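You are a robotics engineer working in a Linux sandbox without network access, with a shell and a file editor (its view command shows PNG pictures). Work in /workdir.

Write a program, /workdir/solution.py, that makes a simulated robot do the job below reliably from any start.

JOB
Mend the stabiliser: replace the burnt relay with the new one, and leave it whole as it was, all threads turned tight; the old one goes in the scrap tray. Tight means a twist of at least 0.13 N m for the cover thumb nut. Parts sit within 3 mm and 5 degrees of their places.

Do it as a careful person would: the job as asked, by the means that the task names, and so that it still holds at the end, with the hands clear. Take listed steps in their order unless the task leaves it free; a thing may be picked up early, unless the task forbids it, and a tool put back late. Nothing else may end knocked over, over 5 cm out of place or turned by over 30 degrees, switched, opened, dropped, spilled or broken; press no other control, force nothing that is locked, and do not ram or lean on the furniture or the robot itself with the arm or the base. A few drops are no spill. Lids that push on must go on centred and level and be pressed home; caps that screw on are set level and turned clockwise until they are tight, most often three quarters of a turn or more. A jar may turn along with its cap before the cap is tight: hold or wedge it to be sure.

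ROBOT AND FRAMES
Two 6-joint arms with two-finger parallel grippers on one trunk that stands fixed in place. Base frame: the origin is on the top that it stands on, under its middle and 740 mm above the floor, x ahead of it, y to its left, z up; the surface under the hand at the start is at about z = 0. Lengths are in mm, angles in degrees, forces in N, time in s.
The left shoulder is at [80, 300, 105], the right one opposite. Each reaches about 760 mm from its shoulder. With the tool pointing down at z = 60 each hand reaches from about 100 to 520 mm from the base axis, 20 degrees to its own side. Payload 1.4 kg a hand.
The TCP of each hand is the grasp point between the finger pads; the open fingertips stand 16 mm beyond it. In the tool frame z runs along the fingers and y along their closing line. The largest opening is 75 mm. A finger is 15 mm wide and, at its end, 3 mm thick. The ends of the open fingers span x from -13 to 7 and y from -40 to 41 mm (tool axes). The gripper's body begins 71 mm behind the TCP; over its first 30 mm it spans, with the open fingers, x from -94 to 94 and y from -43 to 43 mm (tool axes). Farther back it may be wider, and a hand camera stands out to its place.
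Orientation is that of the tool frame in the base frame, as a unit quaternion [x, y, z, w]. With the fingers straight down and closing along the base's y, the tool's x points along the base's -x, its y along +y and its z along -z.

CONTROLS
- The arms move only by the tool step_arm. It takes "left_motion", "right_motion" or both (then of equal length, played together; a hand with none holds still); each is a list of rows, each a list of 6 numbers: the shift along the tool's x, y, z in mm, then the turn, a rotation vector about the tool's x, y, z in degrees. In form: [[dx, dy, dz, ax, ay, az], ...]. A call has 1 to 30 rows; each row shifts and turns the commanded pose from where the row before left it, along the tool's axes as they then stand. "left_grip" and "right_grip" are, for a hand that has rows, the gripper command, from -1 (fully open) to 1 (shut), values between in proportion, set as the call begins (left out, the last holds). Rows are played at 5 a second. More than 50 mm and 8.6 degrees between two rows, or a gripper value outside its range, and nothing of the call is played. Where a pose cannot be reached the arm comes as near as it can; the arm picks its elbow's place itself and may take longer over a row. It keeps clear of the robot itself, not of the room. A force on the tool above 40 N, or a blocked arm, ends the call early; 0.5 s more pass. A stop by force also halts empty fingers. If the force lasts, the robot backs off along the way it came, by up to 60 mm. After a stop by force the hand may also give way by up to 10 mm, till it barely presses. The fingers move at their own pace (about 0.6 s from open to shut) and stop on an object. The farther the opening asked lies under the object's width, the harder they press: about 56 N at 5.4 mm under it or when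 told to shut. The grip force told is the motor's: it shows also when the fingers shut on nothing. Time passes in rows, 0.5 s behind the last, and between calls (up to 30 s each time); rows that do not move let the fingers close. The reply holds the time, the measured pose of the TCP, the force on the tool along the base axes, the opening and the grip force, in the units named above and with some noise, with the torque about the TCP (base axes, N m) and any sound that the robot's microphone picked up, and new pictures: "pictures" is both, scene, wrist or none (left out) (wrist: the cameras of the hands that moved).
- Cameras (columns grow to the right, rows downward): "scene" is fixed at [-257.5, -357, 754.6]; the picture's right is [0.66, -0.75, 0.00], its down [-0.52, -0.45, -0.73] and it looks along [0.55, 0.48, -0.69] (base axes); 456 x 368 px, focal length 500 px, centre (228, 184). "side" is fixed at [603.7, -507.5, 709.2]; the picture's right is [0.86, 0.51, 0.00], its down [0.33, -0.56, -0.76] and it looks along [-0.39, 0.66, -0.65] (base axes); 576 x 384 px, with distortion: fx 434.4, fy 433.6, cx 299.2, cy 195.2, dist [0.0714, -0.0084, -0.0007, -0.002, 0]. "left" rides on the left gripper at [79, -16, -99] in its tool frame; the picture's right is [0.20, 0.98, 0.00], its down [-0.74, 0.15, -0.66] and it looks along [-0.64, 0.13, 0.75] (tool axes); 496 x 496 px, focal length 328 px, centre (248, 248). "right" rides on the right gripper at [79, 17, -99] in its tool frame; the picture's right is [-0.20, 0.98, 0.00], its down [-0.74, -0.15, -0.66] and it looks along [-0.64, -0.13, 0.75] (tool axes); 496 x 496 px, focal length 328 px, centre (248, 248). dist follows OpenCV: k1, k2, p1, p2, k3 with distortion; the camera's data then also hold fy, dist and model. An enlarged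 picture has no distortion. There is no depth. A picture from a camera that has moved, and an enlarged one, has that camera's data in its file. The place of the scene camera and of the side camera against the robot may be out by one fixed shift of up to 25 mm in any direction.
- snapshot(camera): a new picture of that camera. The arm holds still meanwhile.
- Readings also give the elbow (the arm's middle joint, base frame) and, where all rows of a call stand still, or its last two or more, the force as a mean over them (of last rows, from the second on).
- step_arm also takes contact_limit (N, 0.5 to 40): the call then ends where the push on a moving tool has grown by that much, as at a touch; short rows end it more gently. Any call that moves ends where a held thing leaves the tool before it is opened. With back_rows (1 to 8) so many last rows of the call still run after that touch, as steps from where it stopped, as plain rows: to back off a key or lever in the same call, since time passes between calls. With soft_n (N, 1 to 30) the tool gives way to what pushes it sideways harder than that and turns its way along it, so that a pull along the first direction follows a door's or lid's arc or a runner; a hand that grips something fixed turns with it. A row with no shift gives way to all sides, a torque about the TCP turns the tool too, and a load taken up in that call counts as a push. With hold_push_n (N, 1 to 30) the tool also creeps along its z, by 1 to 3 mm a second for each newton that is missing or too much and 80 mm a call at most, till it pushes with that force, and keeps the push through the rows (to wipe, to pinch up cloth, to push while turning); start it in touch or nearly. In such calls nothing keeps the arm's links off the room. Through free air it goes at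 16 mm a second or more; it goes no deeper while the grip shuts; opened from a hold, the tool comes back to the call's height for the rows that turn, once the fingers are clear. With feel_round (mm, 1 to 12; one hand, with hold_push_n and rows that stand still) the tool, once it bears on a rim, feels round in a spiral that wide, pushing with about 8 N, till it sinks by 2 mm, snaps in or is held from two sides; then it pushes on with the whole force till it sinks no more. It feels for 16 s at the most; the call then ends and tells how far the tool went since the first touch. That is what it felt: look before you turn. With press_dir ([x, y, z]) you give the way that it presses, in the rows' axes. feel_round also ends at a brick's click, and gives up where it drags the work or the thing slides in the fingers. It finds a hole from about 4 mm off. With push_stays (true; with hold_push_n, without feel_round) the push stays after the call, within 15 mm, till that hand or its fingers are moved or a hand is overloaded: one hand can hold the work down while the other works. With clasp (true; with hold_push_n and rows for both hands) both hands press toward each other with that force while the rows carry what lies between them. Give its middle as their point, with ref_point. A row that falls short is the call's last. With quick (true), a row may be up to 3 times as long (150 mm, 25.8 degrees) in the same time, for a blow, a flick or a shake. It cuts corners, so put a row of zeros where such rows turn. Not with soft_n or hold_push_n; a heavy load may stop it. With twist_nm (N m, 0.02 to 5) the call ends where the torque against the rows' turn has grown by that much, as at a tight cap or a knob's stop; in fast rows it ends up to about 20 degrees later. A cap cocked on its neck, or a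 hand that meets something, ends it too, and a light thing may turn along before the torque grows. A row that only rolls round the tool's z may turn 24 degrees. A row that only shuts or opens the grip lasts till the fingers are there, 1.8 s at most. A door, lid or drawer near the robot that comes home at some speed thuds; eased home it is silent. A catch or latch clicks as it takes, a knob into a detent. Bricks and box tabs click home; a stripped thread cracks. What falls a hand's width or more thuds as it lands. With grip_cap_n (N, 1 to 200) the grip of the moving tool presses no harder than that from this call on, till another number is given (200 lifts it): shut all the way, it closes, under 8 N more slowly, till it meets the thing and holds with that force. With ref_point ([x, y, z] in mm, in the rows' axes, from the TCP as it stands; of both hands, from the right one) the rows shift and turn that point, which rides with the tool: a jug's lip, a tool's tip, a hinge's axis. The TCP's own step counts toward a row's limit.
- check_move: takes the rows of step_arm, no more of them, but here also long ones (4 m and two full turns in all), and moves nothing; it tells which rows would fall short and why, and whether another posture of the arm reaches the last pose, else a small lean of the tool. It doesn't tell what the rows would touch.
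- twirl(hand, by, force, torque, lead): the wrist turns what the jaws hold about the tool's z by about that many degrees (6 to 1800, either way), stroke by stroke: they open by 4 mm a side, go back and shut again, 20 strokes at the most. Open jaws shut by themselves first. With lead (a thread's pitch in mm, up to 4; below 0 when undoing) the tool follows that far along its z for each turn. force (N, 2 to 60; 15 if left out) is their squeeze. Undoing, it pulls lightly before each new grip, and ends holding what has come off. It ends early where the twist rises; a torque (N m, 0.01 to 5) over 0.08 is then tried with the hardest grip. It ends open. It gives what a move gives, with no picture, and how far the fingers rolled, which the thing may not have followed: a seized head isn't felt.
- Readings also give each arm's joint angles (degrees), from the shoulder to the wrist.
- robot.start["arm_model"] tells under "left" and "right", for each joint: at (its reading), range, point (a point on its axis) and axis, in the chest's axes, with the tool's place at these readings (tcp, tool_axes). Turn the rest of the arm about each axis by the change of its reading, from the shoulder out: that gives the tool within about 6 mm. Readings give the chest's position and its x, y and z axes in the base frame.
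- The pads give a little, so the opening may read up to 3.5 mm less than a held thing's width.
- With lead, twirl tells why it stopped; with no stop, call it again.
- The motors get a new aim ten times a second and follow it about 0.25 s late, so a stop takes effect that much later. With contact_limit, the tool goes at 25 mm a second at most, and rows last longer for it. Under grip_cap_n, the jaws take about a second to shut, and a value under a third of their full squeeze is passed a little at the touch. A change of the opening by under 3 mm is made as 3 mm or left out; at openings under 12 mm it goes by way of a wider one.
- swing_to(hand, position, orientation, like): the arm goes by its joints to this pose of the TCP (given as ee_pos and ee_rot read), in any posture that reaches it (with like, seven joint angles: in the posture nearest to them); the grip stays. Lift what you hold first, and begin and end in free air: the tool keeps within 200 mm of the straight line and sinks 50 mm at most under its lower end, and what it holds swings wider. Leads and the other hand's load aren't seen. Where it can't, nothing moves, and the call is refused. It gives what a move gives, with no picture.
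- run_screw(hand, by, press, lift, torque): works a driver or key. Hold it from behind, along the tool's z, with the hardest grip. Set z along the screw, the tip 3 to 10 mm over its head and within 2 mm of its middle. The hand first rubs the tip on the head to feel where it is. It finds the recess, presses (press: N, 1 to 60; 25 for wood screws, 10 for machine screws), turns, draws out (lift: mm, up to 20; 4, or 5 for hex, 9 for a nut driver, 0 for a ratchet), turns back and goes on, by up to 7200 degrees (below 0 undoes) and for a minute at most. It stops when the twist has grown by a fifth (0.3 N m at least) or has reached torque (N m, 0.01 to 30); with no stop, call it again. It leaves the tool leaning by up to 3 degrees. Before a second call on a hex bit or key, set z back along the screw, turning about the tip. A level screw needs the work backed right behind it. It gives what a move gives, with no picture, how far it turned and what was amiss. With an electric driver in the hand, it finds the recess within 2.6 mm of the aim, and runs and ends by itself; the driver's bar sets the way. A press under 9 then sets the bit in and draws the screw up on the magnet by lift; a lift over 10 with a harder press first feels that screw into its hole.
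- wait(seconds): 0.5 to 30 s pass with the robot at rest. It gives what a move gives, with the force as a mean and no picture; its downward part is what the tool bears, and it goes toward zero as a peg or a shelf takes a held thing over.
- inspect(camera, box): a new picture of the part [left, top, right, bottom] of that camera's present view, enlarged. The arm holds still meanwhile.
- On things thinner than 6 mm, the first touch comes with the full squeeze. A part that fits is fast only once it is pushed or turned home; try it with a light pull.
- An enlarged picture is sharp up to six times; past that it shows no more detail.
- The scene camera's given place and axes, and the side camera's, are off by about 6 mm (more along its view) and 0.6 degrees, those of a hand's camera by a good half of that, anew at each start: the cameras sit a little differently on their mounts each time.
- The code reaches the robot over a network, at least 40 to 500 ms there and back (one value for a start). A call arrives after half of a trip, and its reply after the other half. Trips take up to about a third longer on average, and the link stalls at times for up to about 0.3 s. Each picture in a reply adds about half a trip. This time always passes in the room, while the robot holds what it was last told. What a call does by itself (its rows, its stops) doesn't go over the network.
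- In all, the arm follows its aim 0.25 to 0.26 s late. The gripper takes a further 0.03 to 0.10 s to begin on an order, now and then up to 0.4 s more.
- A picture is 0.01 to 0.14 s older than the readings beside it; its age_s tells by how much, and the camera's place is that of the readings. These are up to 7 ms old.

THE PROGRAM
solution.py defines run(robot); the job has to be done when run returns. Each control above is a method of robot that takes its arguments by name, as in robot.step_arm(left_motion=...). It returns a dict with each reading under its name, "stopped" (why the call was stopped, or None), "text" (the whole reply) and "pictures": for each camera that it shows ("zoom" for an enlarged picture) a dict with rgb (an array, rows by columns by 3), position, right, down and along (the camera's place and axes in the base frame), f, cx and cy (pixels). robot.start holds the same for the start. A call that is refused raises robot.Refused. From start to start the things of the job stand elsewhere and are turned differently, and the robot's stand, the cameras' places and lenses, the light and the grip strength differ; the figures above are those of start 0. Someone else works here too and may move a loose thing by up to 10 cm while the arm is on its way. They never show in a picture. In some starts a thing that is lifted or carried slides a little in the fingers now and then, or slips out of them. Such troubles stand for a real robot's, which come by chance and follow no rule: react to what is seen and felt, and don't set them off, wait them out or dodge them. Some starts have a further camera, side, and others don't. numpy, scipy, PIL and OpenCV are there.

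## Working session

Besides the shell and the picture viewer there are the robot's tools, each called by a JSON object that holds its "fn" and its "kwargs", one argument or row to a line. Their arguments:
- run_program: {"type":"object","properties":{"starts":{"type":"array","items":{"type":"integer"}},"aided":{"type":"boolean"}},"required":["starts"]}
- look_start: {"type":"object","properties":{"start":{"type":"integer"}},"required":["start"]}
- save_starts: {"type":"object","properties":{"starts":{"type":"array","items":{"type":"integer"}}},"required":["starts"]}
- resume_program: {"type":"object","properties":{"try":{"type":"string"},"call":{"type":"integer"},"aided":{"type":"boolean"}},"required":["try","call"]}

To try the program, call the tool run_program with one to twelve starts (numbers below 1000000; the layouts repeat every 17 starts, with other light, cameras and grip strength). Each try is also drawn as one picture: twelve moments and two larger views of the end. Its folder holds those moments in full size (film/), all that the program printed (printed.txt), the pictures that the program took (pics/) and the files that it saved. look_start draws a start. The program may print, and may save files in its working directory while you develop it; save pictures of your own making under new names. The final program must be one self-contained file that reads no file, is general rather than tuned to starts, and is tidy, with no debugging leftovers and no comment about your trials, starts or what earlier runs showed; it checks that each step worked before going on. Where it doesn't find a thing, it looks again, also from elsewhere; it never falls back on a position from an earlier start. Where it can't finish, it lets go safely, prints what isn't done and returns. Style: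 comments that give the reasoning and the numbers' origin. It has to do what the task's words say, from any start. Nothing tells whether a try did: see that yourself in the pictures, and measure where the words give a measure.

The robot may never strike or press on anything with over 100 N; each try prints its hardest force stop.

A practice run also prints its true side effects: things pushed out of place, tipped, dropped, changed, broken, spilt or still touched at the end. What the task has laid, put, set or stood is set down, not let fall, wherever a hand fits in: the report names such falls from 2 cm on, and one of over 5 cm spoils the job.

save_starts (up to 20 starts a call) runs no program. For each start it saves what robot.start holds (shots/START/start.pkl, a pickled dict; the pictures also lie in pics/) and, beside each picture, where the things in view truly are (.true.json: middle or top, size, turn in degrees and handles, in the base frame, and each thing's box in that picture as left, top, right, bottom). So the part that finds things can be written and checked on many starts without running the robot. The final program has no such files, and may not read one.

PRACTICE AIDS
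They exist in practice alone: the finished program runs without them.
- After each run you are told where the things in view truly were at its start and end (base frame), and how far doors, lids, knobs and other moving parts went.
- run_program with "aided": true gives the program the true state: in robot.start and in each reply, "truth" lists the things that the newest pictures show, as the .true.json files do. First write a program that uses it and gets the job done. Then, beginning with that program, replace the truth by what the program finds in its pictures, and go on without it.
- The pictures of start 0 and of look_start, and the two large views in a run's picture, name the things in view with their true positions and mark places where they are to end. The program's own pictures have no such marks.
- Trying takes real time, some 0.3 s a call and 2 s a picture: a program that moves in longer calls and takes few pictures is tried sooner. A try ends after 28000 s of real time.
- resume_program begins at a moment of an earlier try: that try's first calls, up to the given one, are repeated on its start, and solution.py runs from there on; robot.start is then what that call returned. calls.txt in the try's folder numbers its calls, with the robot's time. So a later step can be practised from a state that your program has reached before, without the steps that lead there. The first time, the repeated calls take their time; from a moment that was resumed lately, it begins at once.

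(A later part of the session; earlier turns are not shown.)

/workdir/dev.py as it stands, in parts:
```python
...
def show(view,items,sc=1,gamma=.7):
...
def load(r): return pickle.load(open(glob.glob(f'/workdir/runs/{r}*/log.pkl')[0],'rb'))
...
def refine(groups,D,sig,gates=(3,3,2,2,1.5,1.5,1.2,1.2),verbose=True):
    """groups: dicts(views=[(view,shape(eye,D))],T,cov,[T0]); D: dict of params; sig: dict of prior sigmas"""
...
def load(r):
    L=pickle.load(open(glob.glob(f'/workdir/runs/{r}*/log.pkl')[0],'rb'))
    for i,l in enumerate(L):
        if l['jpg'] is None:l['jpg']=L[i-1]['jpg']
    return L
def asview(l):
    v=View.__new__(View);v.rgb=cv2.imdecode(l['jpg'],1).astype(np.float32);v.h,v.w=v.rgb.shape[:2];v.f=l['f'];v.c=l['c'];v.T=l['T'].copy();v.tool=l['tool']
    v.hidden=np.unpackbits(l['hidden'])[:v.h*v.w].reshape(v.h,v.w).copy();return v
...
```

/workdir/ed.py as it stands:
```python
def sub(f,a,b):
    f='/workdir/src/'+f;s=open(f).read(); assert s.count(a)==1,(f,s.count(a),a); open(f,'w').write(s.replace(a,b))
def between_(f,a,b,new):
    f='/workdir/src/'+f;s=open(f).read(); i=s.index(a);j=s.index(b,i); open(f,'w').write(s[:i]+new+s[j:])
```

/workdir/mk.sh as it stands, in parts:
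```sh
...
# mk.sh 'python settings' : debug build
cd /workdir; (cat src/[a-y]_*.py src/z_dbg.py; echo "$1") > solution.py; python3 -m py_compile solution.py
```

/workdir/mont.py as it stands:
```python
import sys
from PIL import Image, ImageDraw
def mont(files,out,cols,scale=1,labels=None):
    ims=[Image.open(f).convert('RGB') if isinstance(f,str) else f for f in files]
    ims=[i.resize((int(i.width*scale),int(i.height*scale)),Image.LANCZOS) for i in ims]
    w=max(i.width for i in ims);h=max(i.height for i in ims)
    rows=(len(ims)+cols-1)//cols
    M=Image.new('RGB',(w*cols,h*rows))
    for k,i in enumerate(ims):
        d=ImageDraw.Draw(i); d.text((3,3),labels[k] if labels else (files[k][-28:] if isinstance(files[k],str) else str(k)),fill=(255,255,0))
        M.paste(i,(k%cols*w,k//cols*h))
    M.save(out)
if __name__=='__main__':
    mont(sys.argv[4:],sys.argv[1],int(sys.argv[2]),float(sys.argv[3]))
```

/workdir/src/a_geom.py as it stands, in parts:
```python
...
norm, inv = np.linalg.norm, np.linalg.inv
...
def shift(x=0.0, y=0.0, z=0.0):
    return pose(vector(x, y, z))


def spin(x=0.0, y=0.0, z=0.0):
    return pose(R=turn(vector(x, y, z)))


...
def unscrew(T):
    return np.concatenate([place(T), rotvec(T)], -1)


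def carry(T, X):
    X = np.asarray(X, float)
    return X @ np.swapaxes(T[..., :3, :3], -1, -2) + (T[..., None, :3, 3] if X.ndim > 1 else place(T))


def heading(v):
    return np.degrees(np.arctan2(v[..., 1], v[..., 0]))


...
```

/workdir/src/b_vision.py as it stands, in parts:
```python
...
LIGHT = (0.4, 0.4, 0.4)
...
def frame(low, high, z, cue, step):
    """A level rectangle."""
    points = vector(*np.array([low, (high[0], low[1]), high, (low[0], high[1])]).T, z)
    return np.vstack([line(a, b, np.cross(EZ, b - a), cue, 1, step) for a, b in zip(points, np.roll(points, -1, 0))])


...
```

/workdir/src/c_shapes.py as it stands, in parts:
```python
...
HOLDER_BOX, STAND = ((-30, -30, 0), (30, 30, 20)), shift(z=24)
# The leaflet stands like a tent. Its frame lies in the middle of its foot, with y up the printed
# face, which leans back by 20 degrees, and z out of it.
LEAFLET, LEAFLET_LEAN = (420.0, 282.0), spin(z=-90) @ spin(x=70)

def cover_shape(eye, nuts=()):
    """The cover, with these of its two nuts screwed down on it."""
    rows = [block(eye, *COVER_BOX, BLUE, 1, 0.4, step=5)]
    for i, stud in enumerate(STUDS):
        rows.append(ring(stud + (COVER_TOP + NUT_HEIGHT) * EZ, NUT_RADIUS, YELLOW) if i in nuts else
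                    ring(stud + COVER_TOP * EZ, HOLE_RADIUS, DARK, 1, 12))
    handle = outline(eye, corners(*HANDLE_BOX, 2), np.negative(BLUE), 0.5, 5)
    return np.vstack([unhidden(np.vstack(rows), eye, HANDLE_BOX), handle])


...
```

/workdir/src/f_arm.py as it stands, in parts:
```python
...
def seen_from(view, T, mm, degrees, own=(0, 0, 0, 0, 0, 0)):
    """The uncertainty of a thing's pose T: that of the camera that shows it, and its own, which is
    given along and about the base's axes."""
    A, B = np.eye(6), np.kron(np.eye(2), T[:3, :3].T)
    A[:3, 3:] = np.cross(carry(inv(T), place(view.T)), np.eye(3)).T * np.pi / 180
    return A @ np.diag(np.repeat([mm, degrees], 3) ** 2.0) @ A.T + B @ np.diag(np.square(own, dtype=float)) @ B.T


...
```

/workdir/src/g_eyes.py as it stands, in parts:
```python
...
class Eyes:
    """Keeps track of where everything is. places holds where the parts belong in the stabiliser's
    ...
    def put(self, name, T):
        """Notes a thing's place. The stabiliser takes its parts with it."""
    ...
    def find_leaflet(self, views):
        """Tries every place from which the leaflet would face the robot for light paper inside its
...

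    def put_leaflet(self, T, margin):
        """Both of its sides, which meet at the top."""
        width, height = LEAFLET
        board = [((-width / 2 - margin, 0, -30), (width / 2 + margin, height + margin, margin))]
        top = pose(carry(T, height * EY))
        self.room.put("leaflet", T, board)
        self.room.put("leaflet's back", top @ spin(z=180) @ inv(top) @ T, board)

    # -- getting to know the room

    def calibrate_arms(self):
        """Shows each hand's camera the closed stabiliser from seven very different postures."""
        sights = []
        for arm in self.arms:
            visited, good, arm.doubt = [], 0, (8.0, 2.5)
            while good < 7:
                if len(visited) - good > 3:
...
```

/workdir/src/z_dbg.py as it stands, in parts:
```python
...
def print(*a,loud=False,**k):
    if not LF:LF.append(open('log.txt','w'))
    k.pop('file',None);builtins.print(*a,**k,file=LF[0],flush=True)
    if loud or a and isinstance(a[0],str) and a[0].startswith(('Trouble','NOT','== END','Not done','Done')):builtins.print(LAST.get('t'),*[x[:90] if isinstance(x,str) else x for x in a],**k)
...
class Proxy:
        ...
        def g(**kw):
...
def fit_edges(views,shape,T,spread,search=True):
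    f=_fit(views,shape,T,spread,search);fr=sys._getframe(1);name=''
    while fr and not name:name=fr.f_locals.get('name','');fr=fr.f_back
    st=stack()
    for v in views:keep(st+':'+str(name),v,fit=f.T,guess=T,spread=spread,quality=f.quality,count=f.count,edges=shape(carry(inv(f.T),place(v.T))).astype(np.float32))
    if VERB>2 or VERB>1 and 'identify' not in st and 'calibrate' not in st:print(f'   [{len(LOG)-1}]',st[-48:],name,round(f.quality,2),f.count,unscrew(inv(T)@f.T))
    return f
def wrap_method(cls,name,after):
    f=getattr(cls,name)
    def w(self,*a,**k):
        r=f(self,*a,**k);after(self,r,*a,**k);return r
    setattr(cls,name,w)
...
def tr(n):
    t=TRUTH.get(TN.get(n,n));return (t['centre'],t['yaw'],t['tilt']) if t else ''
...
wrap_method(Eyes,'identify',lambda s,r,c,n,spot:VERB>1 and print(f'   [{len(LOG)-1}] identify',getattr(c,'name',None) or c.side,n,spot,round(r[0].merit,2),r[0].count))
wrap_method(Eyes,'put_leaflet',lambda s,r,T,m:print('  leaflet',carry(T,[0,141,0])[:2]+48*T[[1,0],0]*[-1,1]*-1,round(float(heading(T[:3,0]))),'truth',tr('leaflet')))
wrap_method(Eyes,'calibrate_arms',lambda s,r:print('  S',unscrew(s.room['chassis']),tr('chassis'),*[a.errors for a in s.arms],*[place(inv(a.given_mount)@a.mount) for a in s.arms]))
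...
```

{"fn": "run_program", "kwargs": {
  "starts": [20,21,22,23,24,25,26,27,28,29,30,33],
  "aided": true
}}

```text
start 20: the program ran to its end; ended at 127 s after 83 calls; force stops 0; side effects: none; picture: runs/038_start20/film.png
truly, at the start (base frame, mm): stabiliser cover middle [253.0, 10.0, 99.0], turned -90.0 degrees; new relay middle [355.0, 173.0, 18.0], turned 133.0 degrees; cover thumb nut middle [289.0, -62.0, 129.0], turned -90.0 degrees; cover thumb nut middle [217.0, 82.0, 129.0], turned -90.0 degrees; scrap top [238.0, -220.0, 4.0], turned -90.0 degrees; scrap tray middle [238.0, -220.0, 13.0], turned -90.0 degrees; relay holder middle [223.0, 210.0, 10.0], turned -90.0 degrees; leaflet middle [571.0, 52.0, 133.0], turned -110.0 degrees; voltage stabiliser middle [253.0, 10.0, 67.0], turned -90.0 degrees
truly, at the end (base frame, mm): stabiliser cover middle [253.0, 10.0, 99.0], turned -90.0 degrees; new relay middle [355.0, 173.0, 18.0], turned 133.0 degrees; cover thumb nut middle [289.0, -62.0, 129.0], turned -90.0 degrees; cover thumb nut middle [217.0, 82.0, 129.0], turned -90.0 degrees; scrap top [238.0, -220.0, 4.0], turned -90.0 degrees; scrap tray middle [238.0, -220.0, 13.0], turned -90.0 degrees; relay holder middle [223.0, 210.0, 10.0], turned -90.0 degrees; voltage stabiliser middle [253.0, 10.0, 67.0], turned -90.0 degrees
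122.7 == END call 83 t 122.7 real 113

start 21: the program ran to its end; ended at 115 s after 82 calls; force stops 0; side effects: none; picture: runs/038_start21/film.png
truly, at the start (base frame, mm): stabiliser cover middle [253.0, 10.0, 99.0], turned -90.0 degrees; new relay middle [314.0, 220.0, 18.0], turned 80.0 degrees; cover thumb nut middle [289.0, -62.0, 129.0], turned -90.0 degrees; cover thumb nut middle [217.0, 82.0, 129.0], turned -90.0 degrees; scrap top [238.0, -220.0, 4.0], turned -90.0 degrees; relay holder middle [223.0, 210.0, 10.0], turned -90.0 degrees; scrap tray middle [238.0, -220.0, 13.0], turned -90.0 degrees; leaflet middle [500.0, 74.0, 133.0], turned -75.0 degrees; voltage stabiliser middle [253.0, 10.0, 67.0], turned -90.0 degrees
truly, at the end (base frame, mm): stabiliser cover middle [253.0, 10.0, 99.0], turned -90.0 degrees; new relay middle [314.0, 220.0, 18.0], turned 80.0 degrees; cover thumb nut middle [289.0, -62.0, 129.0], turned -90.0 degrees; cover thumb nut middle [217.0, 82.0, 129.0], turned -90.0 degrees; scrap top [238.0, -220.0, 4.0], turned -90.0 degrees; scrap tray middle [238.0, -220.0, 13.0], turned -90.0 degrees; relay holder middle [223.0, 210.0, 10.0], turned -90.0 degrees; voltage stabiliser middle [253.0, 10.0, 67.0], turned -90.0 degrees; leaflet middle [500.0, 74.0, 133.0], turned -75.0 degrees
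112.5 == END call 82 t 112.5 real 108

start 22: the program ran to its end; ended at 120 s after 87 calls; force stops 0; side effects: none; picture: runs/038_start22/film.png
truly, at the start (base frame, mm): stabiliser cover middle [253.0, 10.0, 99.0], turned -90.0 degrees; new relay middle [327.0, 178.0, 18.0], turned 161.0 degrees; cover thumb nut middle [289.0, -62.0, 129.0], turned -90.0 degrees; cover thumb nut middle [217.0, 82.0, 129.0], turned -90.0 degrees; scrap top [238.0, -220.0, 4.0], turned -90.0 degrees; scrap tray middle [238.0, -220.0, 13.0], turned -90.0 degrees; relay holder middle [223.0, 210.0, 10.0], turned -90.0 degrees; leaflet middle [558.0, 61.0, 133.0], turned -77.0 degrees; voltage stabiliser middle [253.0, 10.0, 67.0], turned -90.0 degrees
truly, at the end (base frame, mm): stabiliser cover middle [253.0, 10.0, 99.0], turned -90.0 degrees; new relay middle [327.0, 178.0, 18.0], turned 161.0 degrees; cover thumb nut middle [289.0, -62.0, 129.0], turned -90.0 degrees; cover thumb nut middle [217.0, 82.0, 129.0], turned -90.0 degrees; scrap top [238.0, -220.0, 4.0], turned -90.0 degrees; relay holder middle [223.0, 210.0, 10.0], turned -90.0 degrees; scrap tray middle [238.0, -220.0, 13.0], turned -90.0 degrees; voltage stabiliser middle [253.0, 10.0, 67.0], turned -90.0 degrees; leaflet middle [558.0, 61.0, 133.0], turned -77.0 degrees
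119.4 == END call 87 t 119.4 real 114

start 23: the program ran to its end; ended at 127 s after 88 calls; force stops 0; side effects: none; picture: runs/038_start23/film.png
truly, at the start (base frame, mm): stabiliser cover middle [253.0, -90.0, 99.0], turned -90.0 degrees; new relay middle [44.0, 100.0, 18.0], turned -78.0 degrees; cover thumb nut middle [289.0, -162.0, 129.0], turned -90.0 degrees; cover thumb nut middle [217.0, -18.0, 129.0], turned -90.0 degrees; scrap top [238.0, -320.0, 4.0], turned -90.0 degrees; scrap tray middle [238.0, -320.0, 13.0], turned -90.0 degrees; voltage stabiliser middle [253.0, -90.0, 67.0], turned -90.0 degrees; relay holder middle [223.0, 110.0, 10.0], turned -90.0 degrees; leaflet middle [533.0, 7.0, 133.0], turned -85.0 degrees
truly, at the end (base frame, mm): stabiliser cover middle [253.0, -90.0, 99.0], turned -90.0 degrees; new relay middle [44.0, 100.0, 18.0], turned -78.0 degrees; cover thumb nut middle [289.0, -162.0, 129.0], turned -90.0 degrees; cover thumb nut middle [217.0, -18.0, 129.0], turned -90.0 degrees; scrap top [238.0, -320.0, 4.0], turned -90.0 degrees; scrap tray middle [238.0, -320.0, 13.0], turned -90.0 degrees; relay holder middle [223.0, 110.0, 10.0], turned -90.0 degrees; voltage stabiliser middle [253.0, -90.0, 67.0], turned -90.0 degrees
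121.9 == END call 88 t 121.9 real 119

start 24: the program ran to its end; ended at 147 s after 91 calls; force stops 0; side effects: none; picture: runs/038_start24/film.png
truly, at the start (base frame, mm): stabiliser cover middle [253.0, -90.0, 99.0], turned -90.0 degrees; new relay middle [229.0, 220.0, 18.0], turned 128.0 degrees; cover thumb nut middle [289.0, -162.0, 129.0], turned -90.0 degrees; cover thumb nut middle [217.0, -18.0, 129.0], turned -90.0 degrees; scrap top [238.0, -320.0, 4.0], turned -90.0 degrees; leaflet middle [522.0, -188.0, 133.0], turned -74.0 degrees; scrap tray middle [238.0, -320.0, 13.0], turned -90.0 degrees; voltage stabiliser middle [253.0, -90.0, 67.0], turned -90.0 degrees; relay holder middle [223.0, 110.0, 10.0], turned -90.0 degrees
truly, at the end (base frame, mm): stabiliser cover middle [253.0, -90.0, 99.0], turned -90.0 degrees; new relay middle [229.0, 220.0, 18.0], turned 128.0 degrees; cover thumb nut middle [289.0, -162.0, 129.0], turned -90.0 degrees; cover thumb nut middle [217.0, -18.0, 129.0], turned -90.0 degrees; scrap top [238.0, -320.0, 4.0], turned -90.0 degrees; scrap tray middle [238.0, -320.0, 13.0], turned -90.0 degrees; relay holder middle [223.0, 110.0, 10.0], turned -90.0 degrees; voltage stabiliser middle [253.0, -90.0, 67.0], turned -90.0 degrees; leaflet middle [522.0, -188.0, 133.0], turned -74.0 degrees
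145.9 == END call 91 t 145.9 real 134

start 25: the program ran to its end; ended at 139 s after 83 calls; force stops 0; side effects: none; picture: runs/038_start25/film.png
truly, at the start (base frame, mm): stabiliser cover middle [203.0, 10.0, 99.0], turned -90.0 degrees; new relay middle [329.0, -51.0, 18.0], turned -89.0 degrees; cover thumb nut middle [239.0, -62.0, 129.0], turned -90.0 degrees; cover thumb nut middle [167.0, 82.0, 129.0], turned -90.0 degrees; scrap top [188.0, -220.0, 4.0], turned -90.0 degrees; scrap tray middle [188.0, -220.0, 13.0], turned -90.0 degrees; relay holder middle [173.0, 210.0, 10.0], turned -90.0 degrees; leaflet middle [531.0, 65.0, 133.0], turned -94.0 degrees; voltage stabiliser middle [203.0, 10.0, 67.0], turned -90.0 degrees
truly, at the end (base frame, mm): stabiliser cover middle [203.0, 10.0, 99.0], turned -90.0 degrees; new relay middle [329.0, -51.0, 18.0], turned -89.0 degrees; cover thumb nut middle [239.0, -62.0, 129.0], turned -90.0 degrees; cover thumb nut middle [167.0, 82.0, 129.0], turned -90.0 degrees; scrap top [188.0, -220.0, 4.0], turned -90.0 degrees; scrap tray middle [188.0, -220.0, 13.0], turned -90.0 degrees; relay holder middle [173.0, 210.0, 10.0], turned -90.0 degrees; voltage stabiliser middle [203.0, 10.0, 67.0], turned -90.0 degrees; leaflet middle [531.0, 65.0, 133.0], turned -94.0 degrees
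133.0 == END call 83 t 133.0 real 117

start 26: the program ran to its end; ended at 125 s after 86 calls; force stops 0; side effects: none; picture: runs/038_start26/film.png
truly, at the start (base frame, mm): stabiliser cover middle [253.0, 10.0, 99.0], turned -90.0 degrees; new relay middle [303.0, 280.0, 18.0], turned 1.0 degrees; cover thumb nut middle [289.0, -62.0, 129.0], turned -90.0 degrees; cover thumb nut middle [217.0, 82.0, 129.0], turned -90.0 degrees; scrap top [238.0, -220.0, 4.0], turned -90.0 degrees; scrap tray middle [238.0, -220.0, 13.0], turned -90.0 degrees; relay holder middle [223.0, 210.0, 10.0], turned -90.0 degrees; voltage stabiliser middle [253.0, 10.0, 67.0], turned -90.0 degrees; leaflet middle [601.0, -28.0, 133.0], turned -97.0 degrees
truly, at the end (base frame, mm): stabiliser cover middle [253.0, 10.0, 99.0], turned -90.0 degrees; new relay middle [303.0, 280.0, 18.0], turned 1.0 degrees; cover thumb nut middle [289.0, -62.0, 129.0], turned -90.0 degrees; cover thumb nut middle [217.0, 82.0, 129.0], turned -90.0 degrees; scrap top [238.0, -220.0, 4.0], turned -90.0 degrees; relay holder middle [223.0, 210.0, 10.0], turned -90.0 degrees; scrap tray middle [238.0, -220.0, 13.0], turned -90.0 degrees; voltage stabiliser middle [253.0, 10.0, 67.0], turned -90.0 degrees
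120.0 == END call 86 t 120.0 real 115

start 27: the program ran to its end; ended at 123 s after 84 calls; force stops 0; side effects: none; picture: runs/038_start27/film.png
truly, at the start (base frame, mm): stabiliser cover middle [203.0, 60.0, 99.0], turned -90.0 degrees; new relay middle [263.0, 338.0, 18.0], turned 153.0 degrees; cover thumb nut middle [239.0, -12.0, 129.0], turned -90.0 degrees; cover thumb nut middle [167.0, 132.0, 129.0], turned -90.0 degrees; scrap top [188.0, -170.0, 4.0], turned -90.0 degrees; relay holder middle [173.0, 260.0, 10.0], turned -90.0 degrees; leaflet middle [515.0, 53.0, 133.0], turned -93.0 degrees; scrap tray middle [188.0, -170.0, 13.0], turned -90.0 degrees; voltage stabiliser middle [203.0, 60.0, 67.0], turned -90.0 degrees
truly, at the end (base frame, mm): stabiliser cover middle [203.0, 60.0, 99.0], turned -90.0 degrees; new relay middle [263.0, 338.0, 18.0], turned 153.0 degrees; cover thumb nut middle [239.0, -12.0, 129.0], turned -90.0 degrees; cover thumb nut middle [167.0, 132.0, 129.0], turned -90.0 degrees; scrap top [188.0, -170.0, 4.0], turned -90.0 degrees; relay holder middle [173.0, 260.0, 10.0], turned -90.0 degrees; scrap tray middle [188.0, -170.0, 13.0], turned -90.0 degrees; voltage stabiliser middle [203.0, 60.0, 67.0], turned -90.0 degrees; leaflet middle [515.0, 53.0, 133.0], turned -93.0 degrees
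119.0 == END call 84 t 119.0 real 113

start 28: the program ran to its end; ended at 115 s after 83 calls; force stops 0; side effects: none; picture: runs/038_start28/film.png
truly, at the start (base frame, mm): stabiliser cover middle [253.0, -90.0, 99.0], turned -90.0 degrees; new relay middle [109.0, 83.0, 18.0], turned 164.0 degrees; cover thumb nut middle [289.0, -162.0, 129.0], turned -90.0 degrees; cover thumb nut middle [217.0, -18.0, 129.0], turned -90.0 degrees; scrap top [238.0, -320.0, 4.0], turned -90.0 degrees; scrap tray middle [238.0, -320.0, 13.0], turned -90.0 degrees; voltage stabiliser middle [253.0, -90.0, 67.0], turned -90.0 degrees; relay holder middle [223.0, 110.0, 10.0], turned -90.0 degrees; leaflet middle [580.0, -45.0, 133.0], turned -87.0 degrees
truly, at the end (base frame, mm): stabiliser cover middle [253.0, -90.0, 99.0], turned -90.0 degrees; new relay middle [109.0, 83.0, 18.0], turned 164.0 degrees; cover thumb nut middle [289.0, -162.0, 129.0], turned -90.0 degrees; cover thumb nut middle [217.0, -18.0, 129.0], turned -90.0 degrees; scrap top [238.0, -320.0, 4.0], turned -90.0 degrees; scrap tray middle [238.0, -320.0, 13.0], turned -90.0 degrees; relay holder middle [223.0, 110.0, 10.0], turned -90.0 degrees; voltage stabiliser middle [253.0, -90.0, 67.0], turned -90.0 degrees
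113.4 == END call 83 t 113.4 real 101

start 29: the program ran to its end; ended at 120 s after 86 calls; force stops 0; side effects: none; picture: runs/038_start29/film.png
truly, at the start (base frame, mm): stabiliser cover middle [253.0, 10.0, 99.0], turned -90.0 degrees; new relay middle [104.0, 117.0, 18.0], turned 0.0 degrees; cover thumb nut middle [289.0, -62.0, 129.0], turned -90.0 degrees; cover thumb nut middle [217.0, 82.0, 129.0], turned -90.0 degrees; scrap top [238.0, -220.0, 4.0], turned -90.0 degrees; scrap tray middle [238.0, -220.0, 13.0], turned -90.0 degrees; relay holder middle [223.0, 210.0, 10.0], turned -90.0 degrees; leaflet middle [572.0, 52.0, 133.0], turned -71.0 degrees; voltage stabiliser middle [253.0, 10.0, 67.0], turned -90.0 degrees
truly, at the end (base frame, mm): stabiliser cover middle [253.0, 10.0, 99.0], turned -90.0 degrees; new relay middle [104.0, 117.0, 18.0], turned 0.0 degrees; cover thumb nut middle [289.0, -62.0, 129.0], turned -90.0 degrees; cover thumb nut middle [217.0, 82.0, 129.0], turned -90.0 degrees; scrap top [238.0, -220.0, 4.0], turned -90.0 degrees; scrap tray middle [238.0, -220.0, 13.0], turned -90.0 degrees; relay holder middle [223.0, 210.0, 10.0], turned -90.0 degrees; voltage stabiliser middle [253.0, 10.0, 67.0], turned -90.0 degrees
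117.5 == END call 86 t 117.5 real 107

start 30: the program ran to its end; ended at 128 s after 82 calls; force stops 0; side effects: none; picture: runs/038_start30/film.png
truly, at the start (base frame, mm): stabiliser cover middle [203.0, 60.0, 99.0], turned -90.0 degrees; new relay middle [284.0, 257.0, 18.0], turned -14.0 degrees; cover thumb nut middle [239.0, -12.0, 129.0], turned -90.0 degrees; cover thumb nut middle [167.0, 132.0, 129.0], turned -90.0 degrees; scrap top [188.0, -170.0, 4.0], turned -90.0 degrees; relay holder middle [173.0, 260.0, 10.0], turned -90.0 degrees; leaflet middle [451.0, 164.0, 133.0], turned -91.0 degrees; voltage stabiliser middle [203.0, 60.0, 67.0], turned -90.0 degrees; scrap tray middle [188.0, -170.0, 13.0], turned -90.0 degrees
truly, at the end (base frame, mm): stabiliser cover middle [203.0, 60.0, 99.0], turned -90.0 degrees; new relay middle [284.0, 257.0, 18.0], turned -14.0 degrees; cover thumb nut middle [239.0, -12.0, 129.0], turned -90.0 degrees; cover thumb nut middle [167.0, 132.0, 129.0], turned -90.0 degrees; scrap top [188.0, -170.0, 4.0], turned -90.0 degrees; relay holder middle [173.0, 260.0, 10.0], turned -90.0 degrees; scrap tray middle [188.0, -170.0, 13.0], turned -90.0 degrees; leaflet middle [451.0, 164.0, 133.0], turned -91.0 degrees; voltage stabiliser middle [203.0, 60.0, 67.0], turned -90.0 degrees
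124.2 == END call 82 t 124.2 real 114

start 33: the program ran to its end; ended at 199 s after 128 calls; force stops 0; side effects: none; picture: runs/038_start33/film.png
truly, at the start (base frame, mm): stabiliser cover middle [253.0, -90.0, 99.0], turned -90.0 degrees; new relay middle [94.0, 168.0, 18.0], turned 178.0 degrees; cover thumb nut middle [289.0, -162.0, 129.0], turned -90.0 degrees; cover thumb nut middle [217.0, -18.0, 129.0], turned -90.0 degrees; scrap top [238.0, -320.0, 4.0], turned -90.0 degrees; leaflet middle [470.0, -42.0, 133.0], turned -89.0 degrees; voltage stabiliser middle [253.0, -90.0, 67.0], turned -90.0 degrees; scrap tray middle [238.0, -320.0, 13.0], turned -90.0 degrees; relay holder middle [107.0, 120.0, 10.0], turned -87.0 degrees
truly, at the end (base frame, mm): stabiliser cover middle [253.0, -90.0, 99.0], turned -90.0 degrees; new relay middle [94.0, 168.0, 18.0], turned 178.0 degrees; cover thumb nut middle [289.0, -162.0, 129.0], turned -90.0 degrees; cover thumb nut middle [217.0, -18.0, 129.0], turned -90.0 degrees; scrap top [238.0, -320.0, 4.0], turned -90.0 degrees; relay holder middle [107.0, 120.0, 10.0], turned -87.0 degrees; voltage stabiliser middle [253.0, -90.0, 67.0], turned -90.0 degrees; leaflet middle [470.0, -42.0, 133.0], turned -89.0 degrees
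197.9 == END call 128 t 197.9 real 159
```

```bash
cd /workdir; for d in runs/038*; do echo $d; grep -E "leaflet|found|Trouble|END" $d/log.txt | cut -c1-170; done
```

```text
runs/038_start20
  found cover 11.5 [260.1  11.5  83.8] 0 truth ([253.0, 10.0, 99.0], -90.0, 0)
  leaflet [492.2  56. ] -102 truth ([571.0, 52.0, 133.0], -110.0, 0)
  leaflet [479.1  76.9] -110 truth ([571.0, 52.0, 133.0], -110.0, 0)
  found holder 122.7 [226.4 213.1  10. ] 0 truth ([223.0, 210.0, 10.0], -90.0, 0)
  found tray 122.7 [ 239.8 -220.4    2. ] 0 truth ([238.0, -220.0, 13.0], -90.0, 0)
  found new relay 122.7 [349.2 180.2  17.5] 133 truth ([355.0, 173.0, 18.0], 133.0, 90)
== END call 83 t 122.7 real 113
runs/038_start21
  found cover 8.3 [265.8  -3.3  83.8] 0 truth ([253.0, 10.0, 99.0], -90.0, 0)
  leaflet [422.2  42.1] -72 truth ([500.0, 74.0, 133.0], -75.0, 0)
  leaflet [417.5  50.8] -74 truth ([500.0, 74.0, 133.0], -75.0, 0)
  found holder 112.5 [224.7 210.5  10. ] 0 truth ([223.0, 210.0, 10.0], -90.0, 0)
  found tray 112.5 [ 231.6 -232.6    2. ] -90 truth ([238.0, -220.0, 13.0], -90.0, 0)
  found new relay 112.5 [316.  230.   17.5] 79 truth ([314.0, 220.0, 18.0], 80.0, 90)
== END call 82 t 112.5 real 108
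runs/038_start22
  found cover 9.6 [257.7  15.4  83.8] 0 truth ([253.0, 10.0, 99.0], -90.0, 0)
  leaflet [478.2  42. ] -78 truth ([558.0, 61.0, 133.0], -77.0, 0)
  leaflet [472.1  41.7] -78 truth ([558.0, 61.0, 133.0], -77.0, 0)
  found holder 113.8 [222.5 211.5  10. ] 0 truth ([223.0, 210.0, 10.0], -90.0, 0)
  found tray 113.8 [ 240.6 -224.     2. ] 0 truth ([238.0, -220.0, 13.0], -90.0, 0)
  found new relay 119.4 [317.5 180.4  17.5] 161 truth ([327.0, 178.0, 18.0], 161.0, 90)
== END call 87 t 119.4 real 114
runs/038_start23
  found cover 10.1 [268.2 -88.8  83.8] 0 truth ([253.0, -90.0, 99.0], -90.0, 0)
  leaflet [618.2  28. ] -84 truth ([533.0, 7.0, 133.0], -85.0, 0)
  leaflet [609.3  17.3] -87 truth ([533.0, 7.0, 133.0], -85.0, 0)
  found holder 121.9 [224.4 110.4  10. ] 0 truth ([223.0, 110.0, 10.0], -90.0, 0)
  found tray 121.9 [ 234.4 -326.1    2. ] 2 truth ([238.0, -320.0, 13.0], -90.0, 0)
  found new relay 121.9 [45.5 92.9 17.5] 101 truth ([44.0, 100.0, 18.0], -78.0, 90)
== END call 88 t 121.9 real 119
runs/038_start24
  found cover 10.9 [273.1 -85.6  83.8] 0 truth ([253.0, -90.0, 99.0], -90.0, 0)
  leaflet [ 436.2 -196. ] -78 truth ([522.0, -188.0, 133.0], -74.0, 0)
  leaflet [ 424.1 -190.2] -74 truth ([522.0, -188.0, 133.0], -74.0, 0)
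  found holder 138.7 [224.6 109.9  10. ] 0 truth ([223.0, 110.0, 10.0], -90.0, 0)
  found tray 138.7 [ 238.5 -319.5    2. ] 0 truth ([238.0, -320.0, 13.0], -90.0, 0)
  found new relay 145.9 [223.2 227.6  17.5] 128 truth ([229.0, 220.0, 18.0], 128.0, 90)
== END call 91 t 145.9 real 134
runs/038_start25
  found cover 11.9 [199.   22.4  83.8] 0 truth ([203.0, 10.0, 99.0], -90.0, 0)
  leaflet [436.2  70. ] -96 truth ([531.0, 65.0, 133.0], -94.0, 0)
  leaflet [448.5  70.4] -94 truth ([531.0, 65.0, 133.0], -94.0, 0)
  found holder 133.0 [175.6 213.   10. ] 0 truth ([173.0, 210.0, 10.0], -90.0, 0)
  found tray 133.0 [ 188.6 -221.5    2. ] 0 truth ([188.0, -220.0, 13.0], -90.0, 0)
  found new relay 133.0 [329.4 -60.8  17.5] -89 truth ([329.0, -51.0, 18.0], -89.0, 90)
== END call 83 t 133.0 real 117
runs/038_start26
  found cover 10.4 [260.2  26.3  83.8] 1 truth ([253.0, 10.0, 99.0], -90.0, 0)
  leaflet [520.2 -28. ] -90 truth ([601.0, -28.0, 133.0], -97.0, 0)
  leaflet [519.  -19.1] -96 truth ([601.0, -28.0, 133.0], -97.0, 0)
  found holder 120.0 [225.  211.3  10. ] 0 truth ([223.0, 210.0, 10.0], -90.0, 0)
  found tray 120.0 [ 238.4 -220.1    2. ] 0 truth ([238.0, -220.0, 13.0], -90.0, 0)
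  found new relay 120.0 [312.1 278.7  17.5] 1 truth ([303.0, 280.0, 18.0], 1.0, 90)
== END call 86 t 120.0 real 115
runs/038_start27
  found cover 10.2 [193.5  59.7  83.8] 0 truth ([203.0, 60.0, 99.0], -90.0, 0)
  leaflet [632.2  84. ] -102 truth ([515.0, 53.0, 133.0], -93.0, 0)
  found holder 119.0 [174.8 263.4  10. ] 0 truth ([173.0, 260.0, 10.0], -90.0, 0)
  found tray 119.0 [ 188.4 -170.1    2. ] 0 truth ([188.0, -170.0, 13.0], -90.0, 0)
  found new relay 119.0 [254.6 341.9  17.5] 154 truth ([263.0, 338.0, 18.0], 153.0, 90)
== END call 84 t 119.0 real 113
runs/038_start28
  found cover 9.3 [266.8 -99.2  83.8] 1 truth ([253.0, -90.0, 99.0], -90.0, 0)
  leaflet [478.2 -56. ] -90 truth ([580.0, -45.0, 133.0], -87.0, 0)
  leaflet [484.1 -50.1] -87 truth ([580.0, -45.0, 133.0], -87.0, 0)
  found holder 113.4 [224.1 110.   10. ] 0 truth ([223.0, 110.0, 10.0], -90.0, 0)
  found tray 113.4 [ 239.4 -320.6    2. ] 0 truth ([238.0, -320.0, 13.0], -90.0, 0)
  found new relay 113.4 [99.5 85.9 17.5] 165 truth ([109.0, 83.0, 18.0], 164.0, 90)
== END call 83 t 113.4 real 101
runs/038_start29
  found cover 9.8 [248.2   9.5  83.8] 0 truth ([253.0, 10.0, 99.0], -90.0, 0)
  leaflet [478.2  28.1] -72 truth ([572.0, 52.0, 133.0], -71.0, 0)
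  leaflet [487.9  20.4] -71 truth ([572.0, 52.0, 133.0], -71.0, 0)
  found holder 117.5 [224.9 209.9  10. ] 0 truth ([223.0, 210.0, 10.0], -90.0, 0)
  found tray 117.5 [ 239.5 -222.6    2. ] 0 truth ([238.0, -220.0, 13.0], -90.0, 0)
  found new relay 117.5 [113.5 118.   17.5] 0 truth ([104.0, 117.0, 18.0], 0.0, 90)
== END call 86 t 117.5 real 107
runs/038_start30
  found cover 9.7 [210.6  43.2  83.8] 0 truth ([203.0, 60.0, 99.0], -90.0, 0)
  leaflet [366.2 140. ] -84 truth ([451.0, 164.0, 133.0], -91.0, 0)
  leaflet [365.2 166.9] -89 truth ([451.0, 164.0, 133.0], -91.0, 0)
  found holder 124.2 [173.1 264.6  10. ] 0 truth ([173.0, 260.0, 10.0], -90.0, 0)
  found tray 124.2 [ 176.6 -177.3    2. ] -90 truth ([188.0, -170.0, 13.0], -90.0, 0)
  found new relay 124.2 [292.8 259.4  17.5] -14 truth ([284.0, 257.0, 18.0], -14.0, 90)
== END call 82 t 124.2 real 114
runs/038_start33
  found cover 11.3 [258.  -97.8  83.8] 0 truth ([253.0, -90.0, 99.0], -90.0, 0)
  leaflet [436.2 -56. ] -90 truth ([470.0, -42.0, 133.0], -89.0, 0)
  leaflet [422.4 -46.1] -90 truth ([470.0, -42.0, 133.0], -89.0, 0)
  found holder 158.5 [107.3 122.1  10. ] 3 truth ([107.0, 120.0, 10.0], -87.0, 0)
  found tray 158.5 [ 247.8 -328.2    2. ] -90 truth ([238.0, -320.0, 13.0], -90.0, 0)
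  found new relay 197.9 [ 84.9 168.8  17.5] -179 truth ([94.0, 168.0, 18.0], 178.0, 90)
== END call 128 t 197.9 real 159
```

```bash
cd /workdir && cat > x/lf.py <<'E'
from dev import *
import json
def truthT(n):
    for f in glob.glob(f'shots/{n%17}/pics/*.true.json'):
        for x in json.load(open(f))['things']:
            if x['name']=='leaflet':return shift(*x['centre'][:2])@spin(z=x['yaw']+90)@shift(-96.5)@LEAFLET_LEAN
if __name__=='__main__':
    ims=[]
    for n in(23,27,33):
        L=[l for l in load(f'038_start{n}') if l['tag']=='leaflet0']
        ims+=[show(asview(l),[(leaflet_shape,truthT(n))]) for l in L]+[Image.new('RGB',(9,9))]*(6-len(L))
    mont(ims,'v/a.png',6,.62,['']*18)
E
python3 -c "__name__='__main__';exec(open('x/lf.py').read())"
```

```text
(no output)
```

View /workdir/v/a.png

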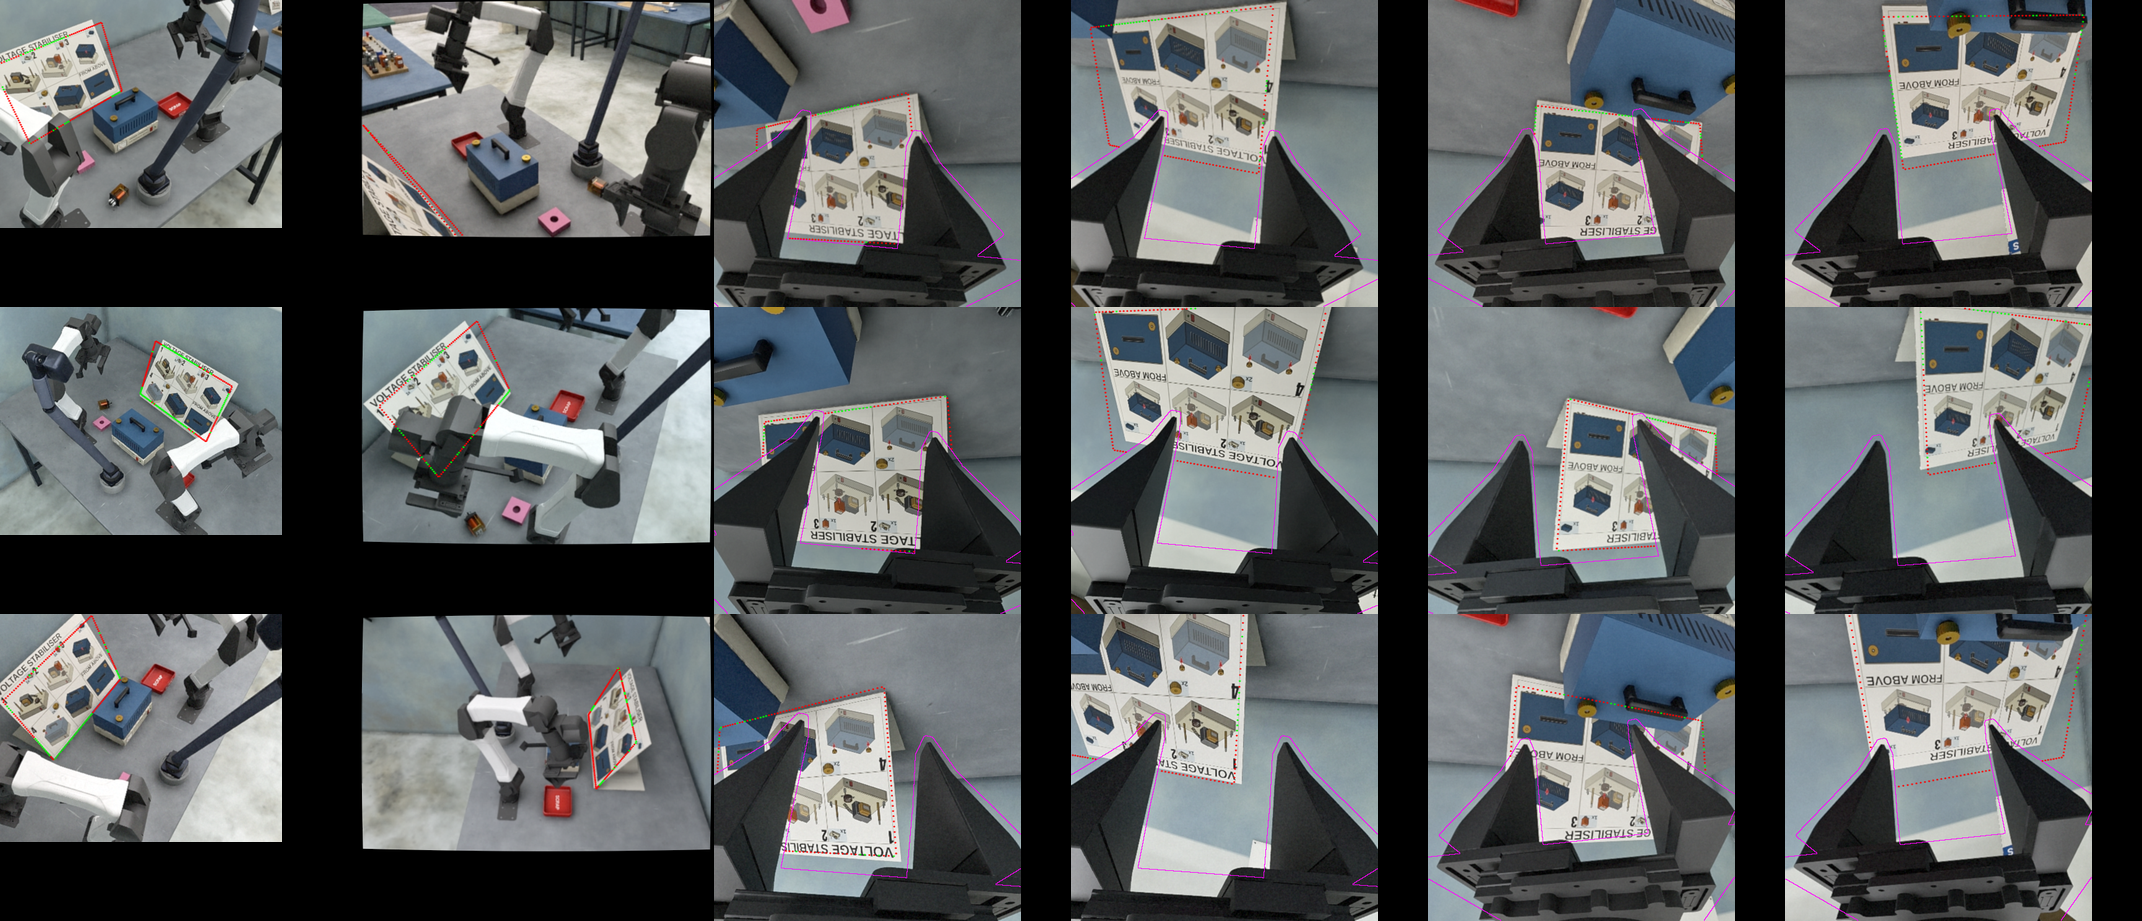

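```bash
cd /workdir && cat > x/lf2.py <<'E'
exec(open('x/lf.py').read().split("if __name__")[0])
def shape(eye,D):
    T=shift(D['x'])@spin(z=-90)@spin(x=90-D['lean'])
    E=frame((-210,0),(210,297),0,LIGHT,8);E[:,0]*=D['w']/420;E[:,1]*=D['h']/297
    return np.c_[carry(T,E[:,:3]),E[:,3:6]@T[:3,:3].T,E[:,6:9]@T[:3,:3].T,E[:,9:]]
G=[]
for n in(20,21,22,23,24,25,26,27,28,29,30,33):
    L=[l for l in load(f'038_start{n}') if l['tag'].startswith('survey:')]
    L=L[-6:] if len([l for l in load(f'038_start{n}') if l['tag']=='leaflet0'])==6 else L[-5:]
    T=truthT(n)@inv(LEAFLET_LEAN)
    G.append(dict(views=[(asview(l),shape) for l in L],T=T,cov=np.diag([1,1,.3,.1,.1,.4])**2))
D=refine(G,dict(x=0,lean=26.8,w=420,h=297),dict(x=10,lean=3,w=10,h=10),gates=(8,8,6,4,3,3,2,2,1.5))
mont([show(v,[(lambda e:shape(e,D),g['T'])]) for g in(G[3],G[7],G[11]) for v,_ in g['views']],'v/a.png',6,.62,['']*18)
E
python3 -c "exec(open('x/lf2.py').read())"
```

```text
rms 0.414 x=2.78(0.30) lean=29.88(0.04) w=422.83(0.13) h=302.99(0.08)
```

View /workdir/v/a.png

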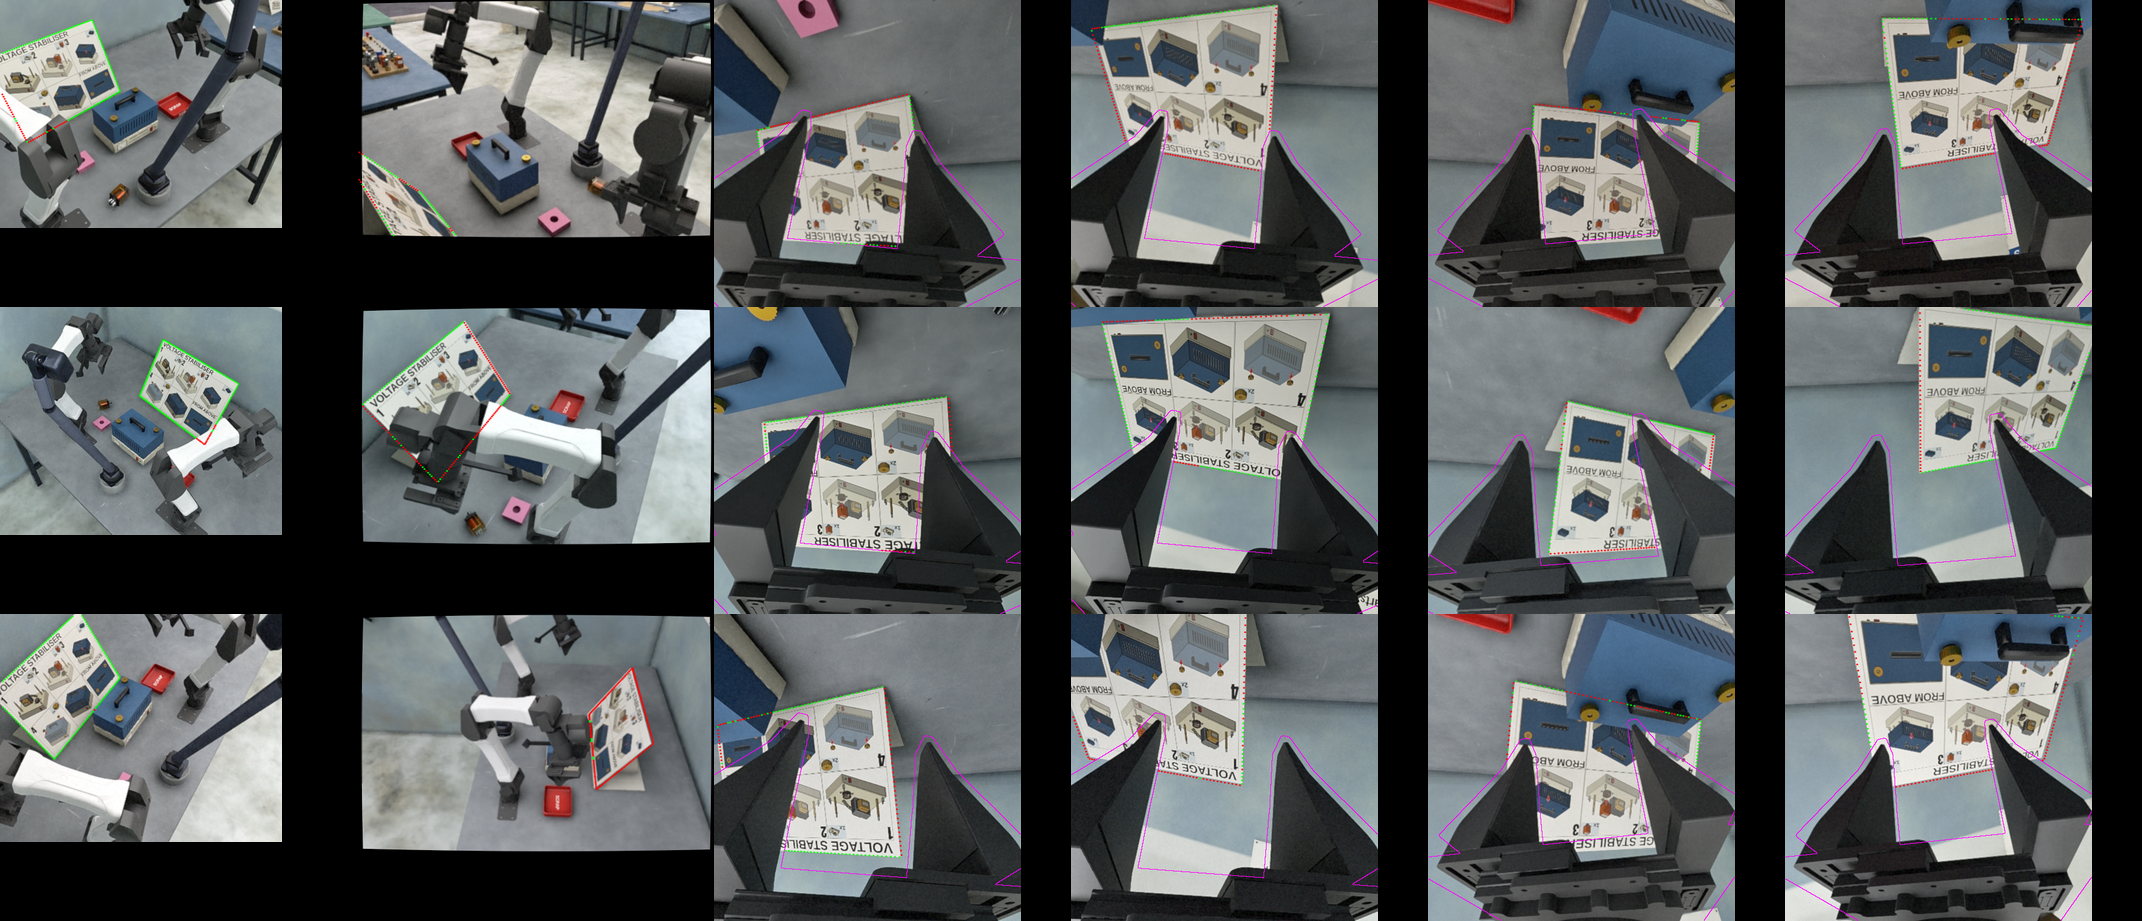

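```bash
cd /workdir && python3 - <<'E'
from ed import *
between_('c_shapes.py','# The leaflet stands like','\n\ndef cover_shape','''# The leaflet leans back by 30 degrees on a prop. Its frame lies in the middle of its foot, with y
# up the printed face and z out of it.
LEAFLET, LEAFLET_LEAN = (422.0, 303.0), spin(z=-90) @ spin(x=60)
''')
between_('g_eyes.py','    def put_leaflet','    # -- getting','''    def put_leaflet(self, T, margin):
        """The board, and the prop behind it."""
        side, top = LEAFLET[0] / 2 + margin, LEAFLET[1] + margin
        self.room.put("leaflet", T, [((-side, -margin, -30), (side, top, margin)), ((-side, 60, -170), (side, 200, 0))])

''')
s=open('src/z_dbg.py').read()
i=s.index("wrap_method(Eyes,'put_leaflet'");j=s.index("\n",i)
s=s[:i]+"wrap_method(Eyes,'put_leaflet',lambda s,r,T,m:print('  leaflet',carry(T@inv(LEAFLET_LEAN),[94,0,0]),round(float(heading(T[:3,0]))),'truth',tr('leaflet')))"+s[j:]
open('src/z_dbg.py','w').write(s)
E
sed -i 's/shift(-96.5)/shift(-94)/' x/lf.py x/bench.py
cat > x/lf3.py <<'E'
exec(open('x/lf.py').read().split("if __name__")[0])
import time
for n in(20,21,22,23,24,25,26,27,28,29,30,33):
    LL=load(f'038_start{n}');L=[l for l in LL if l['tag']=='leaflet0'];V=[asview(l) for l in L];t0=time.time()
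    T=truthT(n);f=lambda X:unscrew(inv(T@inv(LEAFLET_LEAN))@X@inv(LEAFLET_LEAN))[[0,1,5]].round(1)
    A=Eyes.find_leaflet(None,V);dt=time.time()-t0
    B=Eyes.find_leaflet(None,V[-4:]);C=Eyes.find_leaflet(None,V[:1]+V[-3::2])
    V2=[asview(l) for l in [l for l in LL if l['tag'].startswith('survey:')][-len(L):]]
    fit=fit_edges(V2,leaflet_shape,A,seen_from(V2[0],A,1,.1,[15,15,0,0,0,4]))
    print(n,len(L),f(A),f(B),f(C),f(fit.T),round(fit.merit,2),round(dt,1))
E
python3 -c "exec(open('x/lf3.py').read())"
```

```text
20 6 [-4.3 -1.7 -4. ] [-39.  -29.3   8. ] [-17.5  -6.5  -4. ] [2.4 0.2 0.1] 0.65 1.2
21 6 [ 0.5  6.4 -3. ] [166.4 -23.5   9. ] [14.   2.8 -3. ] [-0.4  1.1 -0.3] 0.6 1.0
22 6 [-1.9  2.6 -1. ] [11.8 -0.5  5. ] [-1.9  2.6 -1. ] [-2.1  1.1 -0.4] 0.53 1.0
23 6 [-16.   16.6  -5. ] [193.2  -1.7  13. ] [13.1 28.2 -5. ] [-0.5  0.1 -1.2] 0.56 0.9
24 6 [5.3 2.6 2. ] [ 5.3  2.6 -4. ] [5.3 2.6 2. ] [-0.5 -1.6 -0.1] 0.68 0.9
25 6 [-1.1 -1.6 -2. ] [ -0.1 -15.6   4. ] [-2.1 12.3 -2. ] [2.5 0.3 0.1] 0.69 1.0
26 6 [ -0.3 -11.6   7. ] [ -0.3 -11.6   7. ] [-2.   2.3  1. ] [3.2 0.1 0.9] 0.75 1.0
27 6 [-12.3 -16.6   3. ] [-12.3 -16.6   3. ] [-12.3 -16.6   3. ] [ 1.3  3.5 -0.5] 0.67 1.0
28 6 [-8.4 -5.6 -3. ] [-22.4  -4.9   3. ] [ 5.5 -6.4 -3. ] [ 0.2 -1.7  0.5] 0.7 1.0
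29 6 [-2.7  7.9 -1. ] [ 6.  -9.9  5. ] [-2.7  7.9 -1. ] [ 0.4 -2.3 -0. ] 0.62 1.0
30 6 [  9.2 -11.5   1. ] [-32.6 -26.2  13. ] [  9.2 -11.5   1. ] [-3.1  0.5  0.3] 0.64 1.1
33 6 [-10.2 -12.2  -1. ] [171.5 -29.4   5. ] [-10.2 -12.2  -1. ] [ 2.2 -2.4 -0.4] 0.55 1.0
```

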